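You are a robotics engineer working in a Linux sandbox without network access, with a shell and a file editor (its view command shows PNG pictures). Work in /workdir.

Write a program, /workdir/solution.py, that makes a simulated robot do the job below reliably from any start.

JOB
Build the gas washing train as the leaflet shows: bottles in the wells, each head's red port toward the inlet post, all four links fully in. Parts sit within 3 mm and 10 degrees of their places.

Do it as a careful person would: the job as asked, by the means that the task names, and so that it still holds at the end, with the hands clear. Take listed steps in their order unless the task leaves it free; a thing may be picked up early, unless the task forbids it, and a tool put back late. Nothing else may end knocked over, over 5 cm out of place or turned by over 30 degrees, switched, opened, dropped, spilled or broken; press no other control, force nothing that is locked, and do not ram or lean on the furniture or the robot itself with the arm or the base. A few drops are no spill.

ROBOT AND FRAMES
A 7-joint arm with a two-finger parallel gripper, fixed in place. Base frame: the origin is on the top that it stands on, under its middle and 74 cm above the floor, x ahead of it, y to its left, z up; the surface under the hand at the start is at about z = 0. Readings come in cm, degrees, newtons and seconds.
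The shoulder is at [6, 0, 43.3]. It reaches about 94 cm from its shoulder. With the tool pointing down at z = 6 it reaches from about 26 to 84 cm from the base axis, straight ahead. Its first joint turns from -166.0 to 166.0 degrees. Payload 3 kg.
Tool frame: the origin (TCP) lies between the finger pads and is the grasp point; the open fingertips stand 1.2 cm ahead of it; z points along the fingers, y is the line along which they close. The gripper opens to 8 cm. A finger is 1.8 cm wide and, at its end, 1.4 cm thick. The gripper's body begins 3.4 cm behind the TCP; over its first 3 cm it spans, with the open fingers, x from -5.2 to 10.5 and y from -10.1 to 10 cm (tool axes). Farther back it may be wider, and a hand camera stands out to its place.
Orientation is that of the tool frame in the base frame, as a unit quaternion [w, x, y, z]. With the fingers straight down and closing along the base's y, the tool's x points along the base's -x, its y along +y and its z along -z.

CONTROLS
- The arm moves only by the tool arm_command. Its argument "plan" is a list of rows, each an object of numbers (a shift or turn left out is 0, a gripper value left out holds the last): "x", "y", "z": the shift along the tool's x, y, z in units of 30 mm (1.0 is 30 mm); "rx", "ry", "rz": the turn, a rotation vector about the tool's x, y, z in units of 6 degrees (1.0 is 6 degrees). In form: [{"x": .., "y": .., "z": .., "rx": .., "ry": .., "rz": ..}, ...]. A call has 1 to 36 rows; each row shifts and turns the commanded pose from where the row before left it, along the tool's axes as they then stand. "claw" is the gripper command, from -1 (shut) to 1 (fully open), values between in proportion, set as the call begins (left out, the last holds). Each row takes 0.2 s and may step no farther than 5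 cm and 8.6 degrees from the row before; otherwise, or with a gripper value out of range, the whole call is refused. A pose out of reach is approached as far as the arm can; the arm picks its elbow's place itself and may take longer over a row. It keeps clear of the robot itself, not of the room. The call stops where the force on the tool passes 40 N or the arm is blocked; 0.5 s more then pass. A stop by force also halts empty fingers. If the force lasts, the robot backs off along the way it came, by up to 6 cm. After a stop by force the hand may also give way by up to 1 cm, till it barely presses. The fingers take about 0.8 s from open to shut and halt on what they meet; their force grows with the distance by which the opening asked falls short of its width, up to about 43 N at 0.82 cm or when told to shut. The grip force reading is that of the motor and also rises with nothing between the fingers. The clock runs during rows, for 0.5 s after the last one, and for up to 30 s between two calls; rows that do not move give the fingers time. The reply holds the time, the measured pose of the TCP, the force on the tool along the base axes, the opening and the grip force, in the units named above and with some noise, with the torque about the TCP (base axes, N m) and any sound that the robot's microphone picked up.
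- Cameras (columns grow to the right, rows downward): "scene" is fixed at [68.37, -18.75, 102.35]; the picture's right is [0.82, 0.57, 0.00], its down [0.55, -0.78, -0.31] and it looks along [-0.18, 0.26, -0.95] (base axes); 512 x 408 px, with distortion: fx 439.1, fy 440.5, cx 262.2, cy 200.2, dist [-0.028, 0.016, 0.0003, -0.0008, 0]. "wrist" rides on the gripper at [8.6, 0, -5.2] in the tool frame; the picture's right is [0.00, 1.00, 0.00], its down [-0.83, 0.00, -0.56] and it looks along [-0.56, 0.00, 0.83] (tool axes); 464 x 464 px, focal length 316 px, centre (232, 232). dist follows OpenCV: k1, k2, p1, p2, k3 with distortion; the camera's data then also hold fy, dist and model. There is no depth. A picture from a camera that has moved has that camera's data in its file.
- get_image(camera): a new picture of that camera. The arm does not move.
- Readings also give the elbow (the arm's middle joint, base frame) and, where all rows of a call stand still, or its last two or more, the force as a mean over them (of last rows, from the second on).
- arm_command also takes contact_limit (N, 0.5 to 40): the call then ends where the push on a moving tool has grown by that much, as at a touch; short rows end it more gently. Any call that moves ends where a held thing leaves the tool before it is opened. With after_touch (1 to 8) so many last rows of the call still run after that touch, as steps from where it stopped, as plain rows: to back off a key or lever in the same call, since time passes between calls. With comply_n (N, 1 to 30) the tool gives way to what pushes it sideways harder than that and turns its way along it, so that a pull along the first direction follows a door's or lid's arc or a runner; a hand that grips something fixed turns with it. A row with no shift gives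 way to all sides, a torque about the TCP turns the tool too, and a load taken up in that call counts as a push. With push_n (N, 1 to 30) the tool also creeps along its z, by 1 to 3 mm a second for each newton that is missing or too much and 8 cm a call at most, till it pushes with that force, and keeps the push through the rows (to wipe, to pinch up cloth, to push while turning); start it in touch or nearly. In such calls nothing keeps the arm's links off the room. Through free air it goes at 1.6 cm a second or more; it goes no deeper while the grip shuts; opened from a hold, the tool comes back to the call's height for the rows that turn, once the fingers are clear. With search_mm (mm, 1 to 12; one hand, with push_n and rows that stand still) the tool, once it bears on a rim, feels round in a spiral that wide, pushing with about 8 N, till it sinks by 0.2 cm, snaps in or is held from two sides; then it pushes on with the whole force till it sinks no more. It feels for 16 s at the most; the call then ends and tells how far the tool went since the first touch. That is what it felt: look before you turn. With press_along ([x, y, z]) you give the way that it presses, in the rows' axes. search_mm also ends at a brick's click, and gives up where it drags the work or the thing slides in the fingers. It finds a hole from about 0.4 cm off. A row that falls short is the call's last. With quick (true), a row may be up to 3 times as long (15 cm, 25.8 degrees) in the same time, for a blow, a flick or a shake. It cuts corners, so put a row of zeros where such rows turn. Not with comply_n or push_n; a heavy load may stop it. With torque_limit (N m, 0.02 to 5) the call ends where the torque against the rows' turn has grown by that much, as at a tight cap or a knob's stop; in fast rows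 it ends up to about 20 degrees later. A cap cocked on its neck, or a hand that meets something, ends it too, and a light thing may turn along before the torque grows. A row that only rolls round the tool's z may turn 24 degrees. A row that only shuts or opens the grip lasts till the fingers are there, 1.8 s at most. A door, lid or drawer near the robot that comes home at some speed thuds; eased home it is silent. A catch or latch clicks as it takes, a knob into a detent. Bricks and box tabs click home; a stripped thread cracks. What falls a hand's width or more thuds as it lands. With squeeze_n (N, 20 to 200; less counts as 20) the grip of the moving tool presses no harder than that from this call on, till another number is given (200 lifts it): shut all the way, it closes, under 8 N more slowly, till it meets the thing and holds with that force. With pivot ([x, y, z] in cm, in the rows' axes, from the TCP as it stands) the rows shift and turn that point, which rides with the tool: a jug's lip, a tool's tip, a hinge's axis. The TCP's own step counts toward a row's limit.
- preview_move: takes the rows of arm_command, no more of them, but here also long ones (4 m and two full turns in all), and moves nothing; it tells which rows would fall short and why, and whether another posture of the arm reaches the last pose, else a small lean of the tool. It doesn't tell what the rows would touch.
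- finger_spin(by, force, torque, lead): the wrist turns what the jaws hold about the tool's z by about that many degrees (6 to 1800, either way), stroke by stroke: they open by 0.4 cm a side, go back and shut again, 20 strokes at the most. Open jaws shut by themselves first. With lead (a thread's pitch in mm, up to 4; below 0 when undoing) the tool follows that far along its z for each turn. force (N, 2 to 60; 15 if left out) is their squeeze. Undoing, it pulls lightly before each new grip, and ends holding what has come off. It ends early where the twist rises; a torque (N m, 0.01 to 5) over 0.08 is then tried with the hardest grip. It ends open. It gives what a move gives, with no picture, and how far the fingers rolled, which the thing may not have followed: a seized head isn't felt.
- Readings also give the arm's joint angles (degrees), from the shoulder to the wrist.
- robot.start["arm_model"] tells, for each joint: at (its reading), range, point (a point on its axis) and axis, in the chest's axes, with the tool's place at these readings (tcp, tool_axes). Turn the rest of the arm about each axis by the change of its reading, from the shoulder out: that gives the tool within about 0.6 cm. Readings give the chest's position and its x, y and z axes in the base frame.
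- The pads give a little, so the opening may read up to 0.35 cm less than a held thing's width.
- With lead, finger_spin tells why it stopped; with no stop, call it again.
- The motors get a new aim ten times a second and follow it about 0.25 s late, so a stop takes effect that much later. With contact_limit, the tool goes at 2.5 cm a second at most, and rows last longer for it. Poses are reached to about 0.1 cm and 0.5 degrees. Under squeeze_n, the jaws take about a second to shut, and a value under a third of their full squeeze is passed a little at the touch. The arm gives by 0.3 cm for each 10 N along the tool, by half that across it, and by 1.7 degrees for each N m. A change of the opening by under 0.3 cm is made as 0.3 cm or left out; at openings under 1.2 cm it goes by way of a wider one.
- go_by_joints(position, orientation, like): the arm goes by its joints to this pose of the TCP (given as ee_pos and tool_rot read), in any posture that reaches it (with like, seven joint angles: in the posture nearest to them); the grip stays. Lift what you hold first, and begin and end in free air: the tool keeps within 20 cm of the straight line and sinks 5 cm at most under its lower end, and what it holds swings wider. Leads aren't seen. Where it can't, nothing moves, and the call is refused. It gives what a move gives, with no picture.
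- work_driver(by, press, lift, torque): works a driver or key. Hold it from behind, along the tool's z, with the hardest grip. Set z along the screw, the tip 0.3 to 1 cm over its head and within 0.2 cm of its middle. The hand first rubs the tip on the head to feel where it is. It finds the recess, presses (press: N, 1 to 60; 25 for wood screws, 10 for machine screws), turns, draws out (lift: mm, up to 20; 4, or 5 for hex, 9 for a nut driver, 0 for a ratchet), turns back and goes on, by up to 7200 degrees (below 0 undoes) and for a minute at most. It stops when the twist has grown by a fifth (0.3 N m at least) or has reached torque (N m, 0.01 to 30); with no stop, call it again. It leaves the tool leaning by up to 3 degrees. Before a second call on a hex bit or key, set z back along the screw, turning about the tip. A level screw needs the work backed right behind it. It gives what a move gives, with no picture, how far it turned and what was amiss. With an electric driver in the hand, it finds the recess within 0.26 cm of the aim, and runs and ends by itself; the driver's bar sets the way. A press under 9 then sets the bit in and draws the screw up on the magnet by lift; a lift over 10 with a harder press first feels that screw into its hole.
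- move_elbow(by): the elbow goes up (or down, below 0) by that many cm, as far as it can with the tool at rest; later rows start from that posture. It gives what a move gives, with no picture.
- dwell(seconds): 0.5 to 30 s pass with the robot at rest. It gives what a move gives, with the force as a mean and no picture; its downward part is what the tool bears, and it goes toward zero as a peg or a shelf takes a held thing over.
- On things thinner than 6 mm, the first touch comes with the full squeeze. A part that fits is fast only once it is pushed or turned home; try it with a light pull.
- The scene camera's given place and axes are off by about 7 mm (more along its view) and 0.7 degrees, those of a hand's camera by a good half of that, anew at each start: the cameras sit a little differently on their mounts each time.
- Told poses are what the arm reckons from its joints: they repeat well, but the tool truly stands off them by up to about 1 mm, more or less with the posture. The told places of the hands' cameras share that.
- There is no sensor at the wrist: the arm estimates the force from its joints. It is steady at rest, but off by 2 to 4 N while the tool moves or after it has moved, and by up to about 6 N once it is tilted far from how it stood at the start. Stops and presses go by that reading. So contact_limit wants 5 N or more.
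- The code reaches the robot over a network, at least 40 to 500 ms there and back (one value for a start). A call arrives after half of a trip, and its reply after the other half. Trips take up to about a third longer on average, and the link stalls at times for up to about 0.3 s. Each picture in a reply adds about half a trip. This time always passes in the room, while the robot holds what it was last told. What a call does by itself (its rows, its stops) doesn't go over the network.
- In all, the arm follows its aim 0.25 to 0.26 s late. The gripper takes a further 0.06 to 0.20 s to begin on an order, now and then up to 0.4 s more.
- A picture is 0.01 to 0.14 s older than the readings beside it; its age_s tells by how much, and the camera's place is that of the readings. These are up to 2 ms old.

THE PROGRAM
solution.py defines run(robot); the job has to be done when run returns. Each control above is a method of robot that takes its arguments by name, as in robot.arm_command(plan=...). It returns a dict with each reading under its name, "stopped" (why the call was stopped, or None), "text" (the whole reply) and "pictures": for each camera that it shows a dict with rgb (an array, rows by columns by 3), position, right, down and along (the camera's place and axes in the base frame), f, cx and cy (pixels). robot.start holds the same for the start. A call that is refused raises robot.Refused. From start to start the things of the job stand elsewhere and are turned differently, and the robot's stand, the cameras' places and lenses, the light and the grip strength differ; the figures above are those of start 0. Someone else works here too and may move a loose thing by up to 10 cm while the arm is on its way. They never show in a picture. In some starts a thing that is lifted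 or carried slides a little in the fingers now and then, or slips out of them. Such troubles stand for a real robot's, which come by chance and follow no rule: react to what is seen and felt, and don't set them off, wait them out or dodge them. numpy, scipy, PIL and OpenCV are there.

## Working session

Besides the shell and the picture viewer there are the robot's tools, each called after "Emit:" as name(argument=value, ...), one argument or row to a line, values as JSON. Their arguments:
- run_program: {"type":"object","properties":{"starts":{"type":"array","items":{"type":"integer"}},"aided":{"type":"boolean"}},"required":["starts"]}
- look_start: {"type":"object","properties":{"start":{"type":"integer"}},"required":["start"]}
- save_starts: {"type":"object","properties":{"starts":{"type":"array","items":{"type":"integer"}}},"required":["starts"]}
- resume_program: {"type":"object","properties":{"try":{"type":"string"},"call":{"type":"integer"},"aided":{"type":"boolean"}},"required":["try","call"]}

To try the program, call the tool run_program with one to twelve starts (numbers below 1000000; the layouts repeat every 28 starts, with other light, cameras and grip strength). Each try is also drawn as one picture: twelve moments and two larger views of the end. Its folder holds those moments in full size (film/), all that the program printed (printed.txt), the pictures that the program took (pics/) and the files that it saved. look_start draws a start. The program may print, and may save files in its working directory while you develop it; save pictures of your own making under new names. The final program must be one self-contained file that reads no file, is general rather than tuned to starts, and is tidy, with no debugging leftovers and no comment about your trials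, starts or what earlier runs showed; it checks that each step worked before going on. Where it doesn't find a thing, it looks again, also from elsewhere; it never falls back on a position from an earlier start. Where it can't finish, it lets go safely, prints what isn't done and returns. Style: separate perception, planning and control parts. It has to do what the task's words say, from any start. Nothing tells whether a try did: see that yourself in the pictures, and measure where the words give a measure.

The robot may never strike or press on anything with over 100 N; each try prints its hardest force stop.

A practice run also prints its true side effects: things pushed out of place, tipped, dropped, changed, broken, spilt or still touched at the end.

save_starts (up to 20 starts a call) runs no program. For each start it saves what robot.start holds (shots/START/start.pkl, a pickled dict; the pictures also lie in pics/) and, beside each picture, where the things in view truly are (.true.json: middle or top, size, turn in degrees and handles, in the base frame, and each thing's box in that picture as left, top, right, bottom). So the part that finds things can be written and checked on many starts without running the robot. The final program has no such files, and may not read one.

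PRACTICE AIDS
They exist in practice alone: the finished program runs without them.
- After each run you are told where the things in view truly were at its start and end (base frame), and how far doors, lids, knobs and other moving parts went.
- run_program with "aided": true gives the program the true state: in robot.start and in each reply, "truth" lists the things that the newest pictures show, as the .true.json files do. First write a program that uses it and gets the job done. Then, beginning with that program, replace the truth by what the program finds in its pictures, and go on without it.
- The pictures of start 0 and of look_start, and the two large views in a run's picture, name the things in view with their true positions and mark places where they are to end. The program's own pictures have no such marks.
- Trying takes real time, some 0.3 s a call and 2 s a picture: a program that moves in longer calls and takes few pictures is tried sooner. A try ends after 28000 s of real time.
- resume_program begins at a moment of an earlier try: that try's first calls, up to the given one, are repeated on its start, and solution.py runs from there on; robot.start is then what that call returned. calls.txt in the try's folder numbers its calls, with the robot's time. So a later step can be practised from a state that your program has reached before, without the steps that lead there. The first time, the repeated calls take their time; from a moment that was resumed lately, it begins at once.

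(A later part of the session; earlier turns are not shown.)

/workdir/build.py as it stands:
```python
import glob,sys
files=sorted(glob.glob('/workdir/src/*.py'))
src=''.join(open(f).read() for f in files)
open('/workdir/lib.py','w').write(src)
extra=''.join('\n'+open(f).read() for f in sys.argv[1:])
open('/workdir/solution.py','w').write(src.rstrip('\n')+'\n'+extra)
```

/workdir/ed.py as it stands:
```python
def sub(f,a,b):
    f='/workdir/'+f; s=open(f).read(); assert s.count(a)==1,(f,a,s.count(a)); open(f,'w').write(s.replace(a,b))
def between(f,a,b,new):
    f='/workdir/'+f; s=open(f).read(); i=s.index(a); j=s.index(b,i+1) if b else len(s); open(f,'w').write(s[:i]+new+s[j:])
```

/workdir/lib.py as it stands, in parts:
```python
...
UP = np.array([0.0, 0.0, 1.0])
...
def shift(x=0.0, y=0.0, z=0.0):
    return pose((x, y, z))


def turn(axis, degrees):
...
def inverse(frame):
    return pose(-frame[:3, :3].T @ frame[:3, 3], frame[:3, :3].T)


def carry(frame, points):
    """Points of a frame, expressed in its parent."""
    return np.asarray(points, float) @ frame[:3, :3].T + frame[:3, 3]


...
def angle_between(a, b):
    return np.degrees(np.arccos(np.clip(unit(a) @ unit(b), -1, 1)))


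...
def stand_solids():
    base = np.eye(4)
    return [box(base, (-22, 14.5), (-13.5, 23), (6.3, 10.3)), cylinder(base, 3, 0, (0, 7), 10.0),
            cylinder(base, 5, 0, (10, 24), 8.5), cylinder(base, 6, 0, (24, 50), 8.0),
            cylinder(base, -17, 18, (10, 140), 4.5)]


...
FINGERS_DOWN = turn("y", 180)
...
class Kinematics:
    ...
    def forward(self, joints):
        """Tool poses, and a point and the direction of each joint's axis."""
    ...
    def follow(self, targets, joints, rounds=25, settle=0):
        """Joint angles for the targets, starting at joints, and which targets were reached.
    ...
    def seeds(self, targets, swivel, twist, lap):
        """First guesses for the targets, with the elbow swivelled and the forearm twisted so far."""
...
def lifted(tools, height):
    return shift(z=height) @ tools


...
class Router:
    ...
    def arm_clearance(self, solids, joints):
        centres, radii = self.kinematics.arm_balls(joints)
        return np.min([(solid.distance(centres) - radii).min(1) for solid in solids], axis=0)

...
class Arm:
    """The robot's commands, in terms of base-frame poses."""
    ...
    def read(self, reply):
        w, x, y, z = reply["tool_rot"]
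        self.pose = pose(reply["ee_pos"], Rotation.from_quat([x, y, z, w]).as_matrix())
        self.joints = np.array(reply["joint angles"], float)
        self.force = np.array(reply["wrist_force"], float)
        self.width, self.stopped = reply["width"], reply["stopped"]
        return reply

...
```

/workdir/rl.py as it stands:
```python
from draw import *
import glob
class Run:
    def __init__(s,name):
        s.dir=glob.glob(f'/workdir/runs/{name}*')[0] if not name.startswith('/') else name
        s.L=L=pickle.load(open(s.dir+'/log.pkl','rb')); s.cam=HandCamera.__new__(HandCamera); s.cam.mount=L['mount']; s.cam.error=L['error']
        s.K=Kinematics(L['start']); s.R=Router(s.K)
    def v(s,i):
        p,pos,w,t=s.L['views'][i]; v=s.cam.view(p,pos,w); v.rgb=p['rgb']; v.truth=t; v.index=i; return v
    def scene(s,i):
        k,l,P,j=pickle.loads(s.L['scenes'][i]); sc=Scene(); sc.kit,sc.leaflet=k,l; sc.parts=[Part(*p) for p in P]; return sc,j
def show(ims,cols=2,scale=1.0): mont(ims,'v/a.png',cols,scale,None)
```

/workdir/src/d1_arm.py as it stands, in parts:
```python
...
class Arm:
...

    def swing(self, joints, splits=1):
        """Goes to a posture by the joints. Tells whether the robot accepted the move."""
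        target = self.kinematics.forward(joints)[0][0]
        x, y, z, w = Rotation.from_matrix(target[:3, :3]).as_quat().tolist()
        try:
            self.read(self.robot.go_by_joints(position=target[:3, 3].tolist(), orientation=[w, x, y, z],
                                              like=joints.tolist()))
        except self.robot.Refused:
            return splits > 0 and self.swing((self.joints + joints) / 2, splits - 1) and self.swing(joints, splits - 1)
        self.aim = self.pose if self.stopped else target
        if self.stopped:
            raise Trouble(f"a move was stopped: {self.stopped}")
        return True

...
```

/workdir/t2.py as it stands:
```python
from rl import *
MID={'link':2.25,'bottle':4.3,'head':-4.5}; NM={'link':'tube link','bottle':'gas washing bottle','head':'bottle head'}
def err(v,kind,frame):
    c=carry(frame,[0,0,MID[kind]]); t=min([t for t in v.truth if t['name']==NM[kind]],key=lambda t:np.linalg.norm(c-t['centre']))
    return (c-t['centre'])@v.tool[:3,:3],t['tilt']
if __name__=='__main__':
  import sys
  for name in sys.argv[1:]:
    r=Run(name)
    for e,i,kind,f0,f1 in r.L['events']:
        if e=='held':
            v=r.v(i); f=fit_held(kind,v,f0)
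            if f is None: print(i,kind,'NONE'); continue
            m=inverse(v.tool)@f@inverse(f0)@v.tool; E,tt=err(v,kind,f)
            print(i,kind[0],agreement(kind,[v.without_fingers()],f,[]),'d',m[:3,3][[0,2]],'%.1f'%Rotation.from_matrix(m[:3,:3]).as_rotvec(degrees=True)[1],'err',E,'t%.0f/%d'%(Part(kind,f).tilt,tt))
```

```bash
cd /workdir && cat > t9.py <<'EOF'
from rl import *
r=Run('015_start10'); K=r.K; sol=stand_solids()
for z in (8.2,2.0):
  for x in (25,27,29,31,33,35,37):
    for lean in (-30,-15,0,15):
        T=shift(x,0,z)@turn('y',-lean)@turn('z',180)@FINGERS_DOWN
        q,ok=K.follow(np.array([T]),K.seeds(np.array([T]),0,0,0),60,20); q=q[0]
        T2=lifted(T,8); q2,ok2=K.follow(T2[None],q[None])
        print('z%.0f r%d l%3d'%(z,x,lean),int(ok[0]),q[[1,2,3,4,5]].round().astype(int),'%.1f'%r.R.arm_clearance(sol,q)[0],'| up',int(ok2[0]),q2[0][[3,5]].round().astype(int),end='   ' if lean in(-30,0) else '\n')
EOF
python3 t9.py
```

```text
z8 r25 l-30 1 [ 21   0 167   0  22] 5.5 | up 0 [171  39]   z8 r25 l-15 0 [ 21   0 171   0  -2] 4.1 | up 0 [171  26]
z8 r25 l  0 0 [ 28   0 171   0 -30] 2.8 | up 0 [171  79]   z8 r25 l 15 0 [ 44   0 171   0 -30] -1.8 | up 0 [171  73]
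z8 r27 l-30 1 [ 22   0 164   0  24] 6.3 | up 1 [169  40]   z8 r27 l-15 0 [ 21   0 171   0   1] 4.1 | up 0 [171  24]
z8 r27 l  0 0 [ 28   0 171   0 -27] 3.0 | up 0 [171  48]   z8 r27 l 15 0 [ 42   0 171   0 -30] -1.1 | up 0 [171  70]
z8 r29 l-30 1 [ 23   0 161   0  27] 6.8 | up 1 [165  42]   z8 r29 l-15 1 [ 21   0 170   0   4] 4.5 | up 0 [171  23]
z8 r29 l  0 0 [ 27   0 171   0 -23] 3.1 | up 0 [171   8]   z8 r29 l 15 0 [ 40   0 171   0 -30] -0.5 | up 0 [171  66]
z8 r31 l-30 1 [ 23   0 158   0  29] 7.4 | up 1 [162  43]   z8 r31 l-15 1 [ 22   0 167   0   7] 5.6 | up 0 [171  24]
z8 r31 l  0 0 [ 27   0 171   0 -20] 3.2 | up 0 [171   4]   z8 r31 l 15 0 [ 38   0 171   0 -30] 0.1 | up 0 [171 -11]
z8 r33 l-30 1 [ 24   0 154   0  31] 8.0 | up 1 [158  45]   z8 r33 l-15 1 [ 22   0 164   0   9] 6.3 | up 1 [169  25]
z8 r33 l  0 1 [ 26   0 171   0 -17] 3.6 | up 0 [171   4]   z8 r33 l 15 0 [ 37   0 171   0 -30] 0.5 | up 0 [171 -22]
z8 r35 l-30 1 [ 25   0 151   0  34] 8.6 | up 1 [155  46]   z8 r35 l-15 1 [ 23   0 161   0  12] 6.9 | up 1 [165  27]
z8 r35 l  0 1 [ 26   0 168   0 -14] 5.6 | up 0 [171   4]   z8 r35 l 15 0 [ 35   0 171   0 -30] 0.9 | up 0 [171 -22]
z8 r37 l-30 1 [ 27   0 147   0  36] 9.3 | up 1 [151  48]   z8 r37 l-15 1 [ 24   0 157   0  14] 7.4 | up 1 [162  28]
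z8 r37 l  0 1 [ 26   0 165   0 -11] 6.2 | up 1 [171   6]   z8 r37 l 15 0 [ 35   0 169   0 -30] 2.5 | up 0 [171 -21]
z2 r25 l-30 1 [ 37   0 161   0  12] 7.1 | up 1 [169  25]   z2 r25 l-15 1 [ 40   0 168   0 -13] 1.4 | up 0 [171   3]
z2 r25 l  0 0 [ 50   0 171   0 -30] -3.5 | up 0 [171 -22]   z2 r25 l 15 0 [ 58   0 171   0 -30] -6.0 | up 0 [171 -30]
z2 r27 l-30 1 [ 37   0 158   0  15] 8.2 | up 1 [165  27]   z2 r27 l-15 1 [ 39   0 165   0 -10] 3.3 | up 0 [171   5]
z2 r27 l  0 0 [ 48   0 170   0 -30] -2.1 | up 0 [171 -21]   z2 r27 l 15 0 [ 55   0 171   0 -30] -5.1 | up 0 [171 -30]
z2 r29 l-30 1 [ 37   0 155   0  18] 8.7 | up 1 [162  30]   z2 r29 l-15 1 [ 38   0 163   0  -6] 5.3 | up 0 [171   8]
z2 r29 l  0 0 [ 46   0 167   0 -30] -0.1 | up 0 [171 -18]   z2 r29 l 15 0 [ 53   0 171   0 -30] -4.4 | up 0 [171 -30]
z2 r31 l-30 1 [ 37   0 152   0  21] 9.2 | up 1 [159  32]   z2 r31 l-15 1 [ 38   0 160   0  -3] 7.2 | up 1 [168  10]
z2 r31 l  0 1 [ 44   0 165   0 -30] 1.8 | up 0 [171 -16]   z2 r31 l 15 0 [ 52   0 169   0 -30] -3.0 | up 0 [171 -30]
z2 r33 l-30 1 [ 37   0 149   0  24] 9.8 | up 1 [155  34]   z2 r33 l-15 1 [ 37   0 158   0   0] 8.2 | up 1 [165  12]
z2 r33 l  0 1 [ 43   0 163   0 -26] 3.7 | up 0 [171 -13]   z2 r33 l 15 0 [ 51   0 167   0 -30] -1.1 | up 0 [171 -30]
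z2 r35 l-30 1 [ 38   0 146   0  26] 10.4 | up 1 [152  36]   z2 r35 l-15 1 [ 37   0 155   0   3] 8.7 | up 1 [162  15]
z2 r35 l  0 1 [ 42   0 161   0 -22] 5.7 | up 1 [170 -10]   z2 r35 l 15 0 [ 50   0 164   0 -30] 0.9 | up 0 [171 -30]
z2 r37 l-30 1 [ 39   0 142   0  29] 11.1 | up 1 [149  38]   z2 r37 l-15 1 [ 37   0 152   0   6] 9.3 | up 1 [159  17]
z2 r37 l  0 1 [ 41   0 158   0 -19] 7.6 | up 1 [166  -8]   z2 r37 l 15 0 [ 49   0 161   0 -30] 2.9 | up 0 [171 -30]
```

```bash
cd /workdir && cat > exp7.py <<'EOF'

def run(robot):
    arm=Arm(robot); K=arm.kinematics
    a=arm.joints.copy(); b=np.array([36,15,-24,139,14,28,31.]); print(a.round(),arm.width)
    def go(q):
        T=K.forward(q)[0][0]; x,y,z,w=Rotation.from_matrix(T[:3,:3]).as_quat().tolist()
        try: arm.read(robot.go_by_joints(position=T[:3,3].tolist(),orientation=[w,x,y,z],like=q.tolist())); r='ok'
        except robot.Refused as e: r=str(e)
        print(q.round().astype(int).tolist(),T[:3,3].round(),'tilt %.0f'%angle_between(T[:3,2],-UP),r,arm.joints.round().astype(int).tolist()); return r=='ok'
    for t in np.linspace(0,1,13)[1:]: go(a+t*(b-a))
    for t in (.75,.5,.25,0): go(a+t*(b-a))
    for t in (.33,.66,1): go(a+t*(b-a))
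EOF
python3 build.py exp7.py
```

```text
(no output)
```

Emit:
resume_program(
  try="015_start10",
  call=108,
  aided=true,
)

```text
start 10: the program ran to its end; ended at 245 s after 19 calls; force stops 0; side effects: trap bottle1 is still touched; picture: runs/016_start10/film.png
truly, at the start (base frame, cm): bottle head middle [78.0, -3.6, 6.9], turned 25.0 degrees; tube link middle [51.4, 17.9, 3.3], turned 114.0 degrees; gas washing bottle middle [28.6, -6.2, 5.3], turned -70.0 degrees; bottle head middle [78.0, 2.6, 6.9], turned -40.0 degrees; tube link middle [54.9, 2.8, 3.3], turned -164.0 degrees; gas washing bottle middle [36.2, -3.9, 5.3], turned 56.0 degrees; bottle head middle [78.0, 8.8, 6.9], turned 15.0 degrees; tube link middle [61.3, 3.0, 3.3], turned -14.0 degrees; gas washing bottle middle [27.8, 0.2, 5.3], turned 0.0 degrees; bottle head middle [78.0, 15.0, 6.9], turned -20.0 degrees; tube link middle [60.0, -7.5, 1.7], turned -133.0 degrees; bottle block middle [54.0, 8.7, 6.9], turned 0.0 degrees; gas train kit board middle [54.5, 5.7, 4.7], turned 0.0 degrees
truly, at the end (base frame, cm): gas washing bottle middle [60.1, 8.7, 6.5], turned 121.0 degrees; bottle head middle [78.0, -3.6, 6.9], turned 25.0 degrees; tube link middle [51.4, 17.9, 3.3], turned 114.0 degrees; gas washing bottle middle [54.1, 9.0, 18.1], turned 156.0 degrees; bottle head middle [78.0, 2.6, 6.9], turned -40.0 degrees; tube link middle [54.9, 2.8, 3.3], turned -164.0 degrees; gas washing bottle middle [65.7, 8.6, 6.5], turned 105.0 degrees; bottle head middle [78.0, 8.8, 6.9], turned 15.0 degrees; tube link middle [61.3, 3.0, 3.3], turned -14.0 degrees; gas washing bottle middle [29.4, 5.7, 5.3], turned 3.0 degrees; bottle head middle [78.0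, 15.0, 6.9], turned -20.0 degrees; tube link middle [60.0, -7.5, 1.7], turned -133.0 degrees; bottle block middle [54.0, 8.7, 6.9], turned 0.0 degrees; gas train kit board middle [54.5, 5.7, 4.7], turned 0.0 degrees; gas train leaflet middle [63.5, 34.9, 13.3], turned -8.0 degrees
[-76.   9.  68. 156. 158. -22.  76.] 3.15
[-67, 9, 60, 154, 146, -18, 72] [32. -8. 20.] tilt 6 ok [-69, 10, 63, 155, 144, -18, 75]
[-58, 10, 52, 153, 134, -14, 68] [ 36. -10.  20.] tilt 11 ok [-62, 10, 57, 154, 130, -15, 74]
[-48, 10, 45, 152, 122, -10, 65] [ 40. -10.  20.] tilt 16 ok [-49, 10, 46, 153, 115, -9, 73]
[-39, 11, 37, 150, 110, -6, 61] [44. -9. 20.] tilt 19 ok [-35, 11, 34, 150, 112, -5, 60]
[-30, 11, 29, 149, 98, -1, 57] [47. -7. 20.] tilt 21 ok [-28, 11, 28, 149, 100, -2, 56]
[-20, 12, 22, 147, 86, 3, 53] [50. -5. 20.] tilt 23 ok [-19, 12, 21, 147, 86, 3, 54]
[-11, 12, 14, 146, 74, 7, 50] [53. -2. 20.] tilt 22 ok [-11, 12, 14, 146, 75, 7, 49]
[-1, 13, 7, 145, 62, 11, 46] [54.  1. 20.] tilt 21 ok [-2, 13, 7, 145, 62, 11, 46]
[8, 13, -1, 143, 50, 15, 42] [55.  3. 20.] tilt 18 ok [8, 14, -1, 143, 50, 15, 42]
[17, 14, -9, 142, 38, 20, 38] [55.  6. 21.] tilt 13 ok [16, 14, -8, 142, 38, 19, 39]
[27, 14, -16, 140, 26, 24, 35] [55.  8. 21.] tilt 7 ok [26, 14, -15, 141, 25, 23, 36]
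[36, 15, -24, 139, 14, 28, 31] [54.  9. 21.] tilt 0 ok [35, 15, -23, 139, 13, 28, 31]
[8, 13, -1, 143, 50, 15, 42] [55.  3. 20.] tilt 18 ok [8, 14, -1, 143, 50, 15, 42]
[-20, 12, 22, 147, 86, 3, 53] [50. -5. 20.] tilt 23 ok [-18, 12, 20, 148, 85, 3, 55]
[-48, 10, 45, 152, 122, -10, 65] [ 40. -10.  20.] tilt 16 ok [-50, 11, 46, 152, 122, -10, 65]
[-76, 9, 68, 156, 158, -22, 76] [28. -6. 21.] tilt 0 ok [-79, 9, 70, 156, 157, -22, 77]
[-39, 11, 37, 150, 111, -6, 61] [44. -9. 20.] tilt 19 ok [-41, 11, 39, 150, 111, -6, 61]
[-2, 13, 7, 145, 63, 11, 46] [54.  0. 20.] tilt 21 ok [-3, 13, 8, 145, 63, 11, 46]
[36, 15, -24, 139, 14, 28, 31] [54.  9. 21.] tilt 0 ok [35, 15, -23, 139, 13, 28, 32]
```

```bash
cd /workdir; python3 - <<'EOF'
from ed import *
f='src/d1_arm.py'
sub(f,'''        """Goes to a posture by the joints. Tells whether the robot accepted the move."""
''','''        """Goes to a posture by the joints; with a load, in short swings. Tells whether the robot accepted them."""
        if np.abs(joints - self.joints)[:6].max() > (45 if self.shut else 90):
            return self.swing((self.joints + joints) / 2, splits) and self.swing(joints, splits)
''')
sub(f,"def swing(self, joints, splits=1):","def swing(self, joints, splits=2):")
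EOF
cut -c1-190 runs/015_start15/dev.txt | head -90
```

```text
  41.2 #28   forget link (-24.03 -20.38 4.40 t175.9 y2.9)
  66.1 #35   forget link (2.28 9.95 1.64 t90.0 y-92.0)
  79.5 #41 STOCK 19 views; missing []
  79.5 #41     head (23.51 -12.28 11.40 t0.0 y23.5) level
  79.5 #41     head (23.50 -6.10 11.40 t0.0 y-42.9) level
  79.5 #41     head (23.51 0.12 11.40 t0.0 y12.9) level
  79.5 #41     head (23.51 6.33 11.40 t0.0 y-23.8) level
  79.5 #41     link (2.29 -7.00 1.00 t0.0 y48.5) level
  79.5 #41     link (-6.42 -9.42 1.00 t0.0 y0.1) level
  79.5 #41     bottle (-3.41 9.86 1.00 t0.0 y-51.3) level
  79.5 #41     bottle (12.82 -7.28 1.00 t0.0 y-56.1) level
  79.5 #41     bottle (-8.88 11.10 1.00 t0.0 y-29.7) level
  79.5 #41     bottle (-26.73 -8.48 1.00 t0.0 y-56.9) level
  79.5 #41     link (2.27 9.93 1.64 t90.0 y-91.9) level
  79.5 #41     link (-25.08 -17.01 0.95 t91.7 y16.6) 
  79.5 #41 MOVE 0 link (2.29 -7.00 1.00 t0.0 y48.5) PARK (-21.50 7.00 1.00 t0.0 y90.0) w1.3 lean 0/0 cost 0.0 0.7 0.6 cpu 1
  87.5 #44   confirm v19 link [0.79 0.  ] d [-0.03 -0.03  0.  ] (2.25 -7.00 1.00 t0.0 y48.5) ERR[-0.02 -0.07  0.02] tt0
  92.0 #46   confirm v20 link [0.79 0.75] d [-0.02 -0.02  0.  ] (2.22 -6.99 1.00 t0.0 y48.5) ERR[-0.05 -0.08  0.02] tt0
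 103.0 #54   held v21 [0.5  0.75] d [-0.   -0.03  0.02] rot [0. 0. 0.] ERR[-0.01 -0.09  0.08] tt0 w 1.26
 105.1 #55   stop: stopped in row 7: the held thing left the tool; the commanded pose is now the measured one F [0.7, 0.2, -0.7] w 0.0
 105.1 #55   forget link (-21.50 7.00 8.11 t0.2 y90.0)
 105.1 #55 TROUBLE the link is not in the fingers
 113.7 #62   forget link (-21.67 14.70 4.39 t172.7 y-97.2)
 126.0 #68 STOCK 28 views; missing []
 126.0 #68     head (23.51 -12.28 11.40 t0.0 y23.5) level
 126.0 #68     head (23.50 -6.10 11.40 t0.0 y-42.9) level
 126.0 #68     head (23.51 0.12 11.40 t0.0 y12.9) level
 126.0 #68     head (23.51 6.33 11.40 t0.0 y-23.8) level
 126.0 #68     link (-6.42 -9.42 1.00 t0.0 y0.1) level
 126.0 #68     bottle (-3.41 9.86 1.00 t0.0 y-51.3) level
 126.0 #68     bottle (12.82 -7.28 1.00 t0.0 y-56.1) level
 126.0 #68     bottle (-8.88 11.10 1.00 t0.0 y-29.7) level
 126.0 #68     bottle (-26.73 -8.48 1.00 t0.0 y-56.9) level
 126.0 #68     link (2.27 9.93 1.64 t90.0 y-91.9) level
 126.0 #68     link (-25.08 -17.01 0.95 t91.7 y16.6) 
 126.0 #68     link (-21.66 14.97 4.42 t176.9 y85.1) 
 126.0 #68 MOVE 1 link (-6.42 -9.42 1.00 t0.0 y0.1) PARK (-21.50 2.00 1.00 t0.0 y30.0) w4.4 lean 0/0 cost 1.0 0.1 0.5 cpu 1
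 134.5 #73   confirm v28 link [0.88 0.58] d [-0.01 -0.03  0.  ] (-6.45 -9.44 1.00 t0.0 y-0.1) ERR[ 0.05 -0.14  0.02] tt0
 138.9 #75   confirm v29 link [0.88 0.67] d [-0.05  0.    0.  ] (-6.48 -9.40 1.00 t0.0 y0.2) ERR[ 0.   -0.14  0.02] tt0
 150.6 #83   held v30 [0.88 0.75] d [-0.01  0.04 -0.03] rot [-0.  0. -0.] ERR[ 0.06 -0.08  0.13] tt0 w 4.29
 154.8 #85   held v31 [0.88 0.75] d [-0.    0.01  0.01] rot [-0. -0.  0.] ERR[-0.   -0.15  0.11] tt0 w 4.29
 159.8 #87   stop: stopped in row 9: the force on the tool changed by as much as was asked; the commanded pos F [-1.3, 0.0, 0.8] w 4.29
 163.1 #90   confirm v32 link [0.88 0.  ] d [ 0.07 -0.08  0.  ] (-21.50 1.90 1.00 t0.0 y30.1) ERR[ 0.09 -0.17  0.02] tt0
 163.1 #90 MOVE 2 bottle (12.82 -7.28 1.00 t0.0 y-56.1) SEAT (5.60 0.00 2.20 t0.0 y60.0) w3.2 lean 0/0 cost 0.0 0.2 0.1 cpu 1
 170.1 #94   confirm v33 bottle [0.85 0.  ] d [-0.04 -0.03  0.  ] (12.77 -7.27 1.00 t0.0 y-65.6) ERR[ 0.01 -0.02  0.07] tt0
 173.8 #96   confirm v34 bottle [0.93 0.65] d [-0.02  0.    0.  ] (12.76 -7.26 1.00 t0.0 y-69.2) ERR[-0.01 -0.02  0.07] tt0
 180.6 #100   stop: stopped in row 6: the held thing left the tool; the commanded pose is now the measured one F [-0.9, -0.8, -2.6] w 0.0
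 180.6 #100   forget bottle (12.79 -7.31 9.45 t0.2 y31.2)
 180.6 #100 TROUBLE the bottle is not in the fingers
 188.6 #107 STOCK 38 views; missing []
 188.6 #107     head (23.51 -12.28 11.40 t0.0 y23.5) level
 188.6 #107     head (23.50 -6.10 11.40 t0.0 y-42.9) level
 188.6 #107     head (23.51 0.12 11.40 t0.0 y12.9) level
 188.6 #107     head (23.51 6.33 11.40 t0.0 y-23.8) level
 188.6 #107     link (-21.50 1.90 1.00 t0.0 y30.1) level
 188.6 #107     bottle (-3.41 9.86 1.00 t0.0 y-51.3) level
 188.6 #107     bottle (-8.88 11.10 1.00 t0.0 y-29.7) level
 188.6 #107     bottle (-26.73 -8.48 1.00 t0.0 y-56.9) level
 188.6 #107     link (2.27 9.93 1.64 t90.0 y-91.9) level
 188.6 #107     link (-25.08 -17.01 0.95 t91.7 y16.6) 
 188.6 #107     link (-21.66 14.97 4.42 t176.9 y85.1) 
 188.6 #107     bottle (12.91 -7.73 1.00 t0.0 y-50.9) level
 188.6 #107 MOVE 3 bottle (12.91 -7.73 1.00 t0.0 y-50.9) SEAT (5.60 0.00 2.20 t0.0 y60.0) w3.2 lean 0/0 cost 0.0 0.1 0.0 cpu 2
 193.8 #110   confirm v38 bottle [0.86 0.  ] d [-0.06  0.04  0.  ] (12.89 -7.66 1.00 t0.0 y-57.1) ERR[-0.03 -0.01  0.07] tt0
 197.6 #112   confirm v39 bottle [0.93 0.73] d [0.03 0.03 0.  ] (12.94 -7.66 1.00 t0.0 y-61.1) ERR[0.   0.02 0.07] tt0
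 206.9 #119   held v40 [0.87 0.5 ] d [-0.02  0.06 -0.02] rot [-0. -0. -0.] ERR[-0.08  0.01  0.04] tt1 w 3.11
 206.9 #119    ring [-0.05 -0.07  0.  ]
 206.9 #119   seat at (5.51 -0.01 2.20 t0.0 y60.0)
 210.5 #122   held v41 [0.88 0.38] d [-0.01  0.01  0.01] rot [ 0. -0. -0.] ERR[-0.05 -0.02  0.11] tt1 w 3.11
 214.5 #124   stop: stopped in row 9: the force on the tool changed by as much as was asked; the commanded pos F [-1.8, 1.8, 0.3] w 3.11
 214.5 #124   home True off [ 0.01  0.03 -0.01] F [-1.8  1.8  0.3]
 217.5 #127   confirm v42 bottle [0.86 0.  ] d [-0.02 -0.    0.  ] (5.49 -0.00 2.20 t0.0 y49.0) ERR[-0.07 -0.12  0.07] tt0
 217.5 #127 MOVE 4 bottle (-26.73 -8.48 1.00 t0.0 y-56.9) SEAT (-5.60 0.00 2.20 t0.0 y15.0) w3.2 lean 0/0 cost 0.0 1.3 0.1 cpu 2
 223.1 #130   confirm v43 bottle [0. 0.] d [0. 0. 0.] (-26.73 -8.48 1.00 t0.0 y-56.9) ERR[ 0.03 -0.1   0.07] tt0
 223.1 #130   forget bottle (-26.73 -8.48 1.00 t0.0 y-56.9)
 223.1 #130 TROUBLE a bottle is not where it should be
 227.9 #134   POSTURE [93, -2, 5, 139, -24, 65, -39] got [86, -2, 12, 139, -24, 65, -39]
 230.4 #136 STOCK 47 views; missing []
 230.4 #136     head (23.51 -12.28 11.40 t0.0 y23.5) level
 230.4 #136     head (23.50 -6.10 11.40 t0.0 y-42.9) level
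 230.4 #136     head (23.51 0.12 11.40 t0.0 y12.9) level
 230.4 #136     head (23.51 6.33 11.40 t0.0 y-23.8) level
 230.4 #136     link (-21.50 1.90 1.00 t0.0 y30.1) level
 230.4 #136     bottle (-3.41 9.86 1.00 t0.0 y-51.3) level
 230.4 #136     bottle (-8.88 11.10 1.00 t0.0 y-29.7) level
 230.4 #136     link (2.27 9.93 1.64 t90.0 y-91.9) level
 230.4 #136     link (-25.08 -17.01 0.95 t91.7 y16.6) 
 230.4 #136     link (-21.66 14.97 4.42 t176.9 y85.1) 
 230.4 #136     bottle (-26.71 -8.48 1.00 t0.0 y-34.7) level
 230.4 #136 MOVE 5 bottle (-26.71 -8.48 1.00 t0.0 y-34.7) SEAT (-5.60 0.00 2.20 t0.0 y15.0) w3.2 lean 0/0 cost 0.0 1.3 0.1 cpu 2
```

```bash
cd /workdir && grep -vE "^ *[0-9.]+ #[0-9]+     (head|link|bottle)|POSTURE|ring|REFUSED" runs/015_start16/dev.txt | cut -c1-170 | head -75
```

```text
  40.5 #28 STOCK 13 views; missing []
  40.5 #28 MOVE 0 link (2.09 -8.10 1.00 t0.0 y-132.0) PARK (-18.00 7.00 1.00 t0.0 y90.0) w1.3 lean 0/0 cost 0.0 0.4 0.7 cpu 1
  61.5 #31   confirm v13 link [0.82 0.25] d [0.03 0.05 0.  ] (2.12 -8.05 1.00 t0.0 y-131.2) ERR[0.04 0.   0.04] tt0
  66.0 #33   confirm v14 link [0.79 0.53] d [-0.05 -0.07  0.  ] (2.07 -8.12 1.00 t0.0 y-131.8) ERR[-0.   -0.07  0.04] tt0
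  76.4 #40   held v15 [0.53 0.71] d [-0.01  0.01 -0.03] rot [0. 0. 0.] ERR[-0.   -0.12  0.11] tt0 w 1.26
  80.7 #42   held v16 [0.53 0.71] d [-0.01  0.    0.  ] rot [0. 0. 0.] ERR[ 0.01 -0.11  0.1 ] tt0 w 1.26
  88.5 #47   confirm v17 link [0.82 0.5 ] d [-0.02 -0.11  0.  ] (-18.02 6.89 1.00 t0.0 y89.8) ERR[ 0.01 -0.14  0.04] tt0
  88.5 #47 MOVE 1 link (-9.05 -10.40 1.00 t0.0 y1.0) PARK (-28.50 7.00 1.00 t0.0 y-120.0) w4.4 lean 0/0 cost 1.0 0.8 1.6 cpu 1
  95.5 #51   confirm v18 link [0.88 0.58] d [0.1  0.01 0.  ] (-8.95 -10.39 1.00 t0.0 y0.8) ERR[ 0.17 -0.03  0.04] tt0
 100.8 #53   confirm v19 link [0.88 0.08] d [-0.02  0.01  0.  ] (-8.97 -10.38 1.00 t0.0 y2.1) ERR[ 0.15 -0.02  0.04] tt0
 117.1 #62   held v20 [0.69 0.62] d [-0.   -0.05  0.02] rot [ 0. -0.  0.] ERR[0.06 0.02 0.03] tt0 w 4.28
 121.4 #64   held v21 [0.83 0.25] d [ 0.01 -0.01 -0.01] rot [-0.  0. -0.] ERR[ 0.11 -0.03  0.16] tt0 w 4.28
 126.1 #66   stop: stopped in row 9: the force on the tool changed by as much as was asked; the commanded pos F [0.6, 0.0, 2.0] w 4.28
 129.6 #69   confirm v22 link [0.88 0.67] d [-0.05  0.03  0.  ] (-28.55 7.03 1.00 t0.0 y-121.0) ERR[-0.02  0.    0.04] tt0
 129.6 #69 MOVE 2 bottle (13.21 -6.78 1.00 t0.0 y-17.8) SEAT (5.60 0.00 2.20 t0.0 y180.0) w3.2 lean 0/0 cost 0.0 0.4 0.1 cpu 1
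 136.4 #72   confirm v23 bottle [0.86 0.  ] d [-0.01 -0.    0.  ] (13.19 -6.78 1.00 t0.0 y-14.1) ERR[ 0.02 -0.04  0.09] tt0
 140.3 #74   confirm v24 bottle [0.9  0.79] d [-0.03  0.02  0.  ] (13.16 -6.76 1.00 t0.0 y-10.8) ERR[-0.01 -0.02  0.09] tt0
 150.6 #81   held v25 [0.77 0.3 ] d [-0.    0.02 -0.05] rot [ 0.  0. -0.] ERR[ 0.   -0.01  0.15] tt0 w 3.11
 150.6 #81   seat at (5.62 0.00 2.20 t0.0 y180.0)
 154.5 #84   held v26 [0.76 0.53] d [-0.    0.01  0.  ] rot [0. 0. 0.] ERR[-0.02 -0.    0.15] tt0 w 3.11
 158.6 #86   stop: stopped in row 9: the force on the tool changed by as much as was asked; the commanded pos F [-0.2, 0.6, 2.0] w 3.11
 158.6 #86   home True off [0.02 0.02 0.05] F [-0.2  0.6  2. ]
 161.8 #89   confirm v27 bottle [0.86 0.  ] d [-0.04  0.    0.  ] (5.58 0.01 2.20 t0.0 y174.4) ERR[ 0.01 -0.04  0.09] tt0
 161.8 #89 MOVE 3 bottle (-3.08 7.57 1.00 t0.0 y-6.3) SEAT (0.00 0.00 2.20 t0.0 y-165.0) w3.2 lean 0/0 cost 0.0 0.1 0.1 cpu 1
 166.1 #92   confirm v28 bottle [0.86 0.  ] d [-0.01 -0.01  0.  ] (-3.09 7.56 1.00 t0.0 y-13.5) ERR[0.04 0.01 0.09] tt0
 170.1 #94   confirm v29 bottle [0.92 0.79] d [-0.07 -0.01  0.  ] (-3.16 7.55 1.00 t0.0 y-8.8) ERR[-0.03  0.01  0.09] tt0
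 180.3 #101   held v30 [0.66 0.3 ] d [ 0.   -0.01 -0.02] rot [-0. -0. -0.] ERR[-0.07 -0.03  0.18] tt0 w 3.15
 180.3 #101   seat at (0.02 0.02 2.20 t0.0 y-165.0)
 184.2 #104   held v31 [0.71 0.4 ] d [ 0. -0. -0.] rot [-0. -0. -0.] ERR[-0.01 -0.01  0.15] tt0 w 3.15
 188.6 #106   stop: stopped in row 9: the force on the tool changed by as much as was asked; the commanded pos F [-0.2, 0.6, 1.4] w 3.15
 188.6 #106   home True off [ 0.03 -0.01  0.04] F [-0.2  0.6  1.4]
 191.7 #109   confirm v32 bottle [0.86 0.  ] d [ 0.01 -0.01  0.  ] (0.02 0.01 2.20 t0.0 y-173.1) ERR[ 0.05 -0.03  0.09] tt0
 191.7 #109 MOVE 4 bottle (-26.70 -8.47 1.00 t0.0 y4.5) SEAT (-5.60 0.00 2.20 t0.0 y150.0) w3.2 lean 15/15 cost 1.0 0.8 0.2 cpu 3
 198.2 #112   confirm v33 bottle [0.88 0.  ] d [ 0.03 -0.01  0.  ] (-26.68 -8.48 1.00 t0.0 y12.2) ERR[ 0.05 -0.01  0.09] tt0
 202.1 #114   confirm v34 bottle [0.9  0.69] d [-0.04 -0.01  0.  ] (-26.72 -8.49 1.00 t0.0 y16.1) ERR[ 0.01 -0.02  0.09] tt0
 212.8 #121   held v35 [0.83 0.5 ] d [-0.01 -0.01 -0.04] rot [0. 0. 0.] ERR[0.03 0.03 0.21] tt0 w 3.17
 212.8 #121   forget link (-18.02 6.89 1.00 t0.0 y89.8)
 212.8 #121 TROUBLE a link is no longer where it was
 216.7 #124   held v36 [0.83 0.5 ] d [-0.   -0.01  0.01] rot [ 0.  0. -0.] ERR[0.05 0.01 0.11] tt0 w 3.17
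 216.7 #124 TROUBLE something unknown is in the way
 218.7 #126   held v37 [0.83 0.54] d [-0.   -0.01  0.  ] rot [-0. -0.  0.] ERR[0.05 0.02 0.09] tt0 w 3.17
 221.9 #128   held v38 [0.83 0.75] d [ 0. -0. -0.] rot [0. 0. 0.] ERR[-0.04  0.03  0.18] tt0 w 3.17
 223.7 #129   stop: stopped in row 2: the force on the tool changed by as much as was asked; the commanded pos F [-0.3, 0.5, 1.3] w 3.17
 223.7 #129 TROUBLE something was touched on the way down
 227.8 #133   held v39 [0.83 0.57] d [-0.01 -0.    0.01] rot [-0.  0.  0.] ERR[-0.02 -0.03  0.15] tt0 w 3.17
 231.4 #134   stop: stopped in row 10: the force on the tool changed by as much as was asked; the commanded po F [0.0, 0.0, 1.1] w 3.17
 231.4 #134 TROUBLE something was touched on the way down
 232.6 #135   stop: stopped in row 2: the force on the tool changed by as much as was asked; the commanded pos F [0.7, -0.2, 1.5] w 3.17
 232.6 #135   forget bottle (-17.96 7.00 10.46 t0.0 y-179.9)
 337.9 #179   forget bottle (-7.41 14.32 1.43 t89.5 y4.4)
 358.6 #186 STOCK 61 views; missing []
 358.6 #186 MOVE 5 bottle (-12.94 -15.39 1.00 t0.0 y-8.7) SEAT (11.20 0.00 2.20 t0.0 y-165.0) w3.2 lean 0/0 cost 0.0 0.2 0.2 cpu 2
 370.7 #189   confirm v61 bottle [0.86 0.  ] d [ 0.02 -0.02  0.  ] (-12.92 -15.40 1.00 t0.0 y-19.4) ERR[-0.   -0.04  0.09] tt0
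 374.6 #191   confirm v62 bottle [0.92 0.81] d [0.03 0.04 0.  ] (-12.89 -15.36 1.00 t0.0 y-25.7) ERR[0.03 0.   0.09] tt0
 385.5 #198   held v63 [0.6  0.35] d [-0.01  0.03 -0.06] rot [-0.  0. -0.] ERR[ 0.04 -0.02  0.17] tt1 w 3.15
 385.5 #198   seat at (11.24 0.01 2.20 t0.0 y-165.0)
 389.4 #201   held v64 [0.63 0.4 ] d [-0.01  0.01  0.  ] rot [-0.  0.  0.] ERR[-0.05 -0.08  0.16] tt1 w 3.15
 393.6 #203   stop: stopped in row 9: the force on the tool changed by as much as was asked; the commanded pos F [0.0, 0.2, 2.1] w 3.15
 393.6 #203   home True off [ 0.03 -0.05  0.06] F [0.  0.2 2.1]
 396.8 #206   confirm v65 bottle [0.86 0.  ] d [-0.02  0.01  0.  ] (11.22 0.02 2.20 t0.0 y-173.6) ERR[ 0.05 -0.03  0.09] tt0
 396.8 #206 MOVE none
 396.8 #206   forget head (23.48 -12.24 11.40 t0.0 y28.4)
 396.8 #206   forget head (23.45 -6.12 11.40 t0.0 y-46.2)
 396.8 #206   forget head (23.53 0.09 11.40 t0.0 y12.3)
 396.8 #206   forget head (23.54 6.36 11.40 t0.0 y-19.1)
 396.8 #206   forget link (-23.02 -13.32 1.00 t0.0 y39.0)
 396.8 #206   forget link (-28.55 7.03 1.00 t0.0 y-121.0)
 396.8 #206   forget link (6.89 9.23 1.00 t0.0 y130.9)
 396.8 #206   forget link (-17.98 6.87 1.00 t0.0 y86.7)
 396.8 #206   forget link (-17.99 6.99 1.64 t90.0 y-90.6)
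 396.8 #206   forget bottle (-7.43 14.42 1.52 t90.2 y-176.7)
 396.8 #206 TROUBLE no way was found to go on
 408.8 #212   forget link (-18.03 6.98 1.64 t90.0 y-91.1)
 425.0 #220   forget bottle (-27.34 16.14 3.02 t96.2 y53.8)
 439.0 #227   forget bottle (-7.47 14.76 1.80 t90.4 y-176.3)
```

View /workdir/runs/015_start16/film.png

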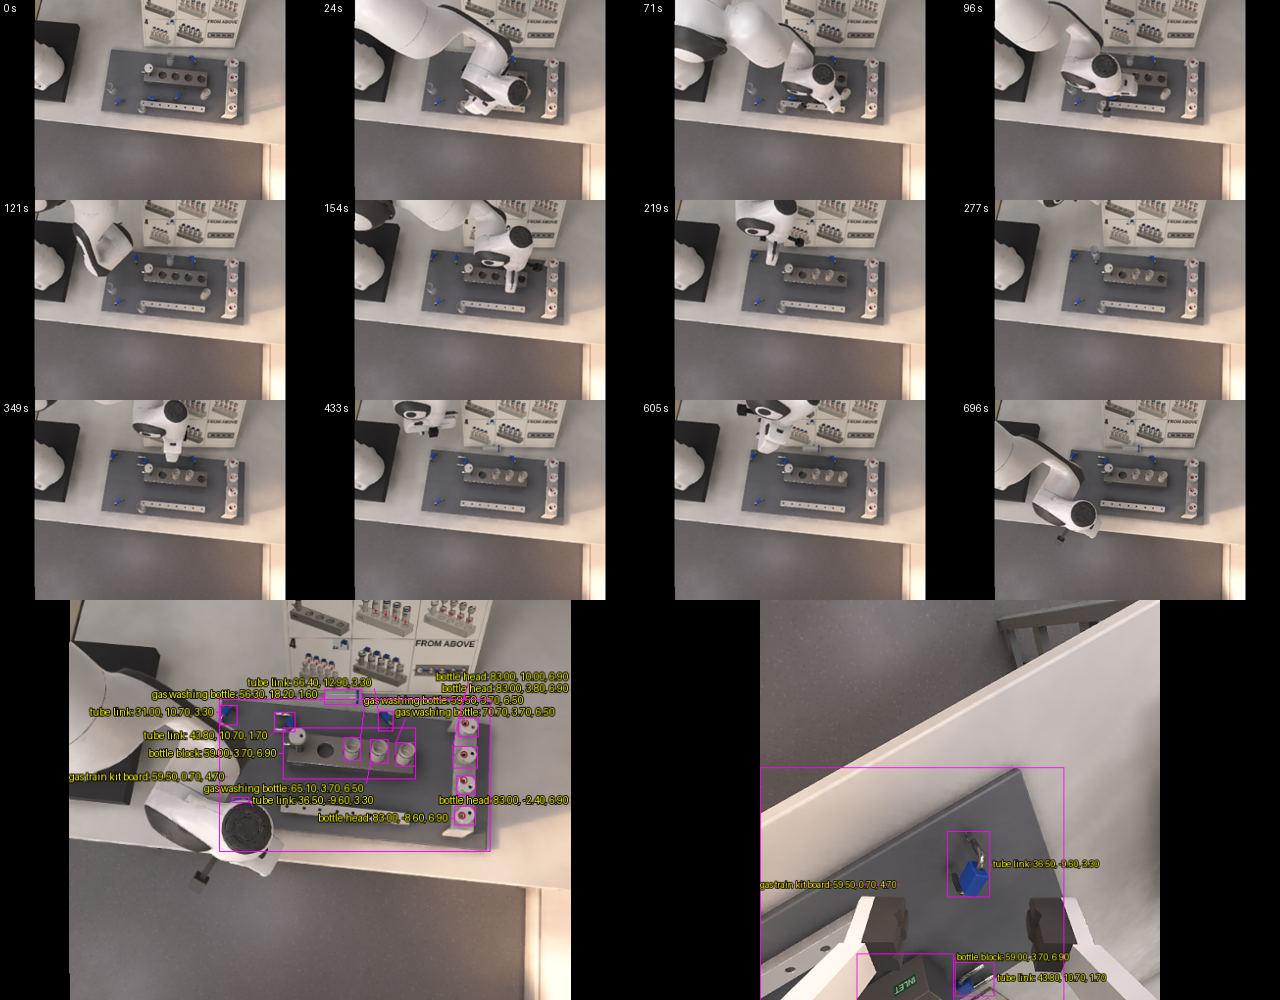

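```bash
cd /workdir && cat > lg.sh <<'EOF'
#!/bin/bash
# short log: lg.sh run [from] [count]
grep -E "MOVE|TROUBLE|left the tool|STOCK|FEEL|NONE|home False|Error|blocked|passe|END" runs/$1/dev.txt | cut -c1-${W:-150} | tail -n +${2:-1} | head -${3:-40}
EOF
chmod +x lg.sh; for s in 18 14 0 2 19 21; do echo == $s; grep -E -B1 "TROUBLE (a |some|the)" runs/015_start$s/dev.txt | cut -c1-160; done; ./lg.sh 015_start18 1 16; grep -A12 "STOCK" runs/015_start18/dev.txt | grep -E "link|STOCK" | head -16
```

```text
== 18
  74.6 #44   forget link (1.87 -7.38 11.00 t0.3 y-12.4)
  74.6 #44 TROUBLE the link is not in the fingers
--
 211.2 #129   forget link (-14.11 -13.80 1.00 t0.0 y171.8)
 211.2 #129 TROUBLE a link is no longer where it was
== 14
 148.4 #92   forget link (-18.02 9.47 1.00 t0.0 y151.0)
 148.4 #92 TROUBLE a link is no longer where it was
--
 339.1 #206   forget link (-18.04 9.47 1.00 t0.0 y151.1)
 339.1 #206 TROUBLE a link is no longer where it was
 340.7 #208   held v62 [0.62 0.64] d [-0.02  0.01  0.01] rot [0. 0. 0.] ERR[0.   0.02 0.03] tt0 w 3.07
 340.7 #208 TROUBLE something unknown is in the way
== 0
 435.3 #275   held v73 [0.53 0.78] d [-0.   -0.03 -0.05] rot [-0.  0. -0.] ERR[-0.12 -0.1   0.07] tt0 w 1.24
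 435.3 #275 TROUBLE something unknown is in the way
== 2
 449.3 #291   held v78 [0.56 0.68] d [-0.    0.01 -0.  ] rot [ 0. -0.  0.] ERR[ 0.02  0.13 -0.  ] tt0 w 1.26
 449.3 #291 TROUBLE something unknown is in the way
== 19
 186.1 #118   held v35 [0.89 0.52] d [-0.02 -0.01 -0.06] rot [0. 0. 0.] ERR[0.03 0.02 0.07] tt0 w 3.12
 186.1 #118 TROUBLE something unknown is in the way
== 21
 144.2 #94   forget bottle (0.00 7.38 7.41 t0.0 y177.4)
 144.2 #94 TROUBLE the bottle is not in the fingers
  55.7 #35 STOCK 16 views; missing []
  55.7 #35 MOVE 0 link (1.89 -7.40 1.00 t0.0 y167.6) PARK (-21.50 2.00 1.00 t0.0 y0.0) w1.3 lean 0/0 cost 0.0 0.9 1.2 cpu 1
  74.6 #44   stop: stopped in row 6: the held thing left the tool; the commanded pose is now the measured one F [-0.2, -1.7, 0.7] w 0.0
  74.6 #44 TROUBLE the link is not in the fingers
  94.7 #58 STOCK 24 views; missing []
  94.7 #58 MOVE 1 bottle (-22.04 11.50 1.44 t81.5 y90.3) PARK (-28.72 4.85 2.60 t90.0 y-150.0) w3.2 lean 7/15 cost 0.0 0.6 0.6 cpu 3
 117.5 #70   held v26 NONE
 120.9 #72   held v27 NONE
 129.3 #77 MOVE 2 bottle (-28.70 4.68 2.60 t90.0 y29.1) PARK (-28.72 4.85 2.60 t90.0 y-150.0) w3.2 lean 15/15 cost 0.0 0.2 0.4 cpu 4
 147.0 #88   held v31 NONE
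 150.3 #90   held v32 NONE
 158.6 #95 MOVE 3 bottle (-28.69 4.82 2.60 t90.0 y30.3) SEAT (5.60 -0.00 2.20 t0.0 y-45.0) w3.2 lean 32/58 cost 0.5 2.1 1.3 cpu 2
 194.5 #118 MOVE 4 bottle (9.70 6.68 1.00 t0.0 y-8.7) SEAT (11.20 -0.00 2.20 t0.0 y-165.0) w3.2 lean 0/0 cost 0.0 0.2 0.0 cpu 1
 211.2 #129 TROUBLE a link is no longer where it was
 233.7 #145 STOCK 48 views; missing []
 233.7 #145 MOVE 5 link (18.37 5.82 1.00 t0.0 y76.5) PARK (12.00 9.50 1.00 t0.0 y30.0) w4.4 lean 20/20 cost 2.3 1.5 0.4 cpu 1
  55.7 #35 STOCK 16 views; missing []
  55.7 #35     link (-14.11 -13.80 1.00 t0.0 y171.8) level
  55.7 #35     link (1.89 -7.40 1.00 t0.0 y167.6) level
  55.7 #35     link (-5.67 -12.65 1.00 t0.0 y116.5) level
  55.7 #35     link (18.37 5.82 1.00 t0.0 y76.5) level
  94.7 #58 STOCK 24 views; missing []
  94.7 #58     link (-14.11 -13.80 1.00 t0.0 y171.8) level
  94.7 #58     link (-5.67 -12.65 1.00 t0.0 y116.5) level
  94.7 #58     link (18.37 5.82 1.00 t0.0 y76.5) level
  94.7 #58     link (17.63 -14.39 4.74 t129.7 y-43.6) 
 233.7 #145 STOCK 48 views; missing []
 233.7 #145     link (-5.67 -12.65 1.00 t0.0 y116.5) level
 233.7 #145     link (18.37 5.82 1.00 t0.0 y76.5) level
 233.7 #145     link (17.63 -14.39 4.74 t129.7 y-43.6) 
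 233.7 #145     link (-14.10 -13.81 1.00 t0.0 y172.5) level
 233.7 #145 MOVE 5 link (18.37 5.82 1.00 t0.0 y76.5) PARK (12.00 9.50 1.00 t0.0 y30.0) w4.4 lean 20/20 cost 2.3 1.5 0.4 cpu 1
```

```bash
cd /workdir && cat > t10.py <<'EOF'
from t2 import *
import sys
for d in sorted(glob.glob(f'runs/{sys.argv[1]}*')):
    r=Run('/workdir/'+d); kit=r.L['kit']; known=[]; out=[]
    for i,(p,pos,w,T) in enumerate(r.L['views']):
        for t in T or []:
            if t['name'] not in NM.values(): continue
            c=np.array(t['centre']); k=carry(inverse(kit),c)
            if any(n==t['name'] and np.linalg.norm(c-o)<.8 for n,o in known): continue
            if np.linalg.norm(c-pos)<6: continue
            known.append((t['name'],c))
            if i>12 and not (abs(k[1])<.4 and abs(k[0])<13): out.append('v%d %s(%.1f %.1f %.1f)t%d'%(i,t['name'].split()[-1],*k,t['tilt']))
    print(d[5:],*out)
EOF
python3 t10.py 015; python3 - <<'EOF'
import sys; sys.path.insert(0,'/workdir')
from rl import *
r=Run('015_start18'); print(r.v(23).truth[:3])
EOF
```

```text
015_start0 v20 link(12.0 9.5 3.3)t0 v76 link(-18.0 7.1 3.3)t0
015_start10 v25 bottle(-25.1 -3.0 5.4)t0
015_start12 v32 bottle(-28.4 -7.6 5.3)t0
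015_start14 v20 link(-17.9 9.5 3.3)t0 v31 bottle(-28.4 6.9 5.3)t0 v47 bottle(-21.3 -3.0 5.3)t0
015_start15 v22 link(-21.6 15.2 2.2)t180 v32 link(-21.4 2.1 3.2)t0
015_start16 v17 link(-18.0 7.0 3.2)t0 v22 link(-28.5 7.0 3.2)t0 v40 bottle(-18.0 6.9 9.7)t0 v50 link(-15.7 7.0 1.6)t90 v50 bottle(-3.2 14.5 1.5)t90
015_start18 v18 link(16.2 -13.3 3.3)t130 v28 bottle(-24.9 6.7 2.6)t90 v44 bottle(-17.9 7.0 5.3)t0 v52 link(11.9 9.7 3.3)t0 v57 bottle(-25.0 -3.0 5.3)t0 v65 bottle(-28.5 7.0 5.3)t0 v73 bottle(-24.9 -7.5 5.3)t0
015_start19 v17 link(12.0 -15.7 3.3)t0 v38 bottle(-18.0 -7.4 5.3)t0
015_start2 v20 link(11.9 9.5 3.3)t0 v81 link(-18.0 6.9 3.3)t0
015_start21 v17 link(-12.1 -15.6 3.3)t0 v22 link(12.0 9.5 3.3)t0
015_start5 v22 link(-18.0 -15.7 3.4)t0 v27 bottle(-28.5 2.0 2.7)t90 v35 bottle(-25.1 7.1 2.7)t90 v95 link(-21.3 7.0 1.8)t90
015_start8 v23 link(-6.0 -15.8 3.3)t0
[{'name': 'gas washing bottle', 'centre': [64.2, 20.3, 5.3], 'size': [3.2, 3.2, 8.6], 'yaw': 108.0, 'tilt': 0, 'foot_top_z': [1.0, 9.6]}, {'name': 'bottle head', 'centre': [78.0, 1.4, 6.9], 'size': [3.4, 3.4, 9.0], 'yaw': 25.0, 'tilt': 0, 'foot_top_z': [2.4, 11.4]}, {'name': 'tube link', 'centre': [40.3, -0.1, 3.3], 'size': [4.6, 1.3, 4.5], 'yaw': 171.0, 'tilt': 0, 'foot_top_z': [1.0, 5.5]}]
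```

```bash
cd /workdir && cat > t11.py <<'EOF'
from t2 import *
import sys
for d in sorted(glob.glob(f'runs/{sys.argv[1]}*')):
    r=Run('/workdir/'+d); P={}
    for i,T in enumerate([r.L['start'].get('truth')]+[v[3] for v in r.L['views'][:13]]):
        for t in T or []:
            if t['name'] in NM.values():
                L=P.setdefault(t['name'],[])
                if all(np.linalg.norm(np.subtract(t['centre'],c))>.3 for c,_ in L): L.append((t['centre'],i))
    print(d[5:],{k.split()[-1]:len(v) for k,v in P.items()},[v for v in P.values() if len(v)>4])
EOF
python3 t11.py 015; python3 t11.py 011;  python3 t11.py 012
```

```text
015_start0 {'head': 4, 'link': 4, 'bottle': 4} []
015_start10 {'head': 4, 'link': 4, 'bottle': 4} []
015_start12 {'bottle': 4, 'head': 4, 'link': 4} []
015_start14 {'bottle': 4, 'head': 4, 'link': 4} []
015_start15 {'bottle': 4, 'head': 4, 'link': 4} []
015_start16 {'bottle': 4, 'head': 4, 'link': 4} []
015_start18 {'bottle': 4, 'head': 4, 'link': 4} []
015_start19 {'bottle': 4, 'head': 4, 'link': 4} []
015_start2 {'bottle': 4, 'head': 4, 'link': 4} []
015_start21 {'bottle': 4, 'head': 4, 'link': 4} []
015_start5 {'bottle': 4, 'head': 4, 'link': 4} []
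015_start8 {'bottle': 4, 'head': 4, 'link': 4} []
011_start3 {'bottle': 4, 'head': 4, 'link': 4} []
011_start4 {'bottle': 4, 'head': 4, 'link': 4} []
012_start4 {'bottle': 4, 'head': 4, 'link': 4} []
```

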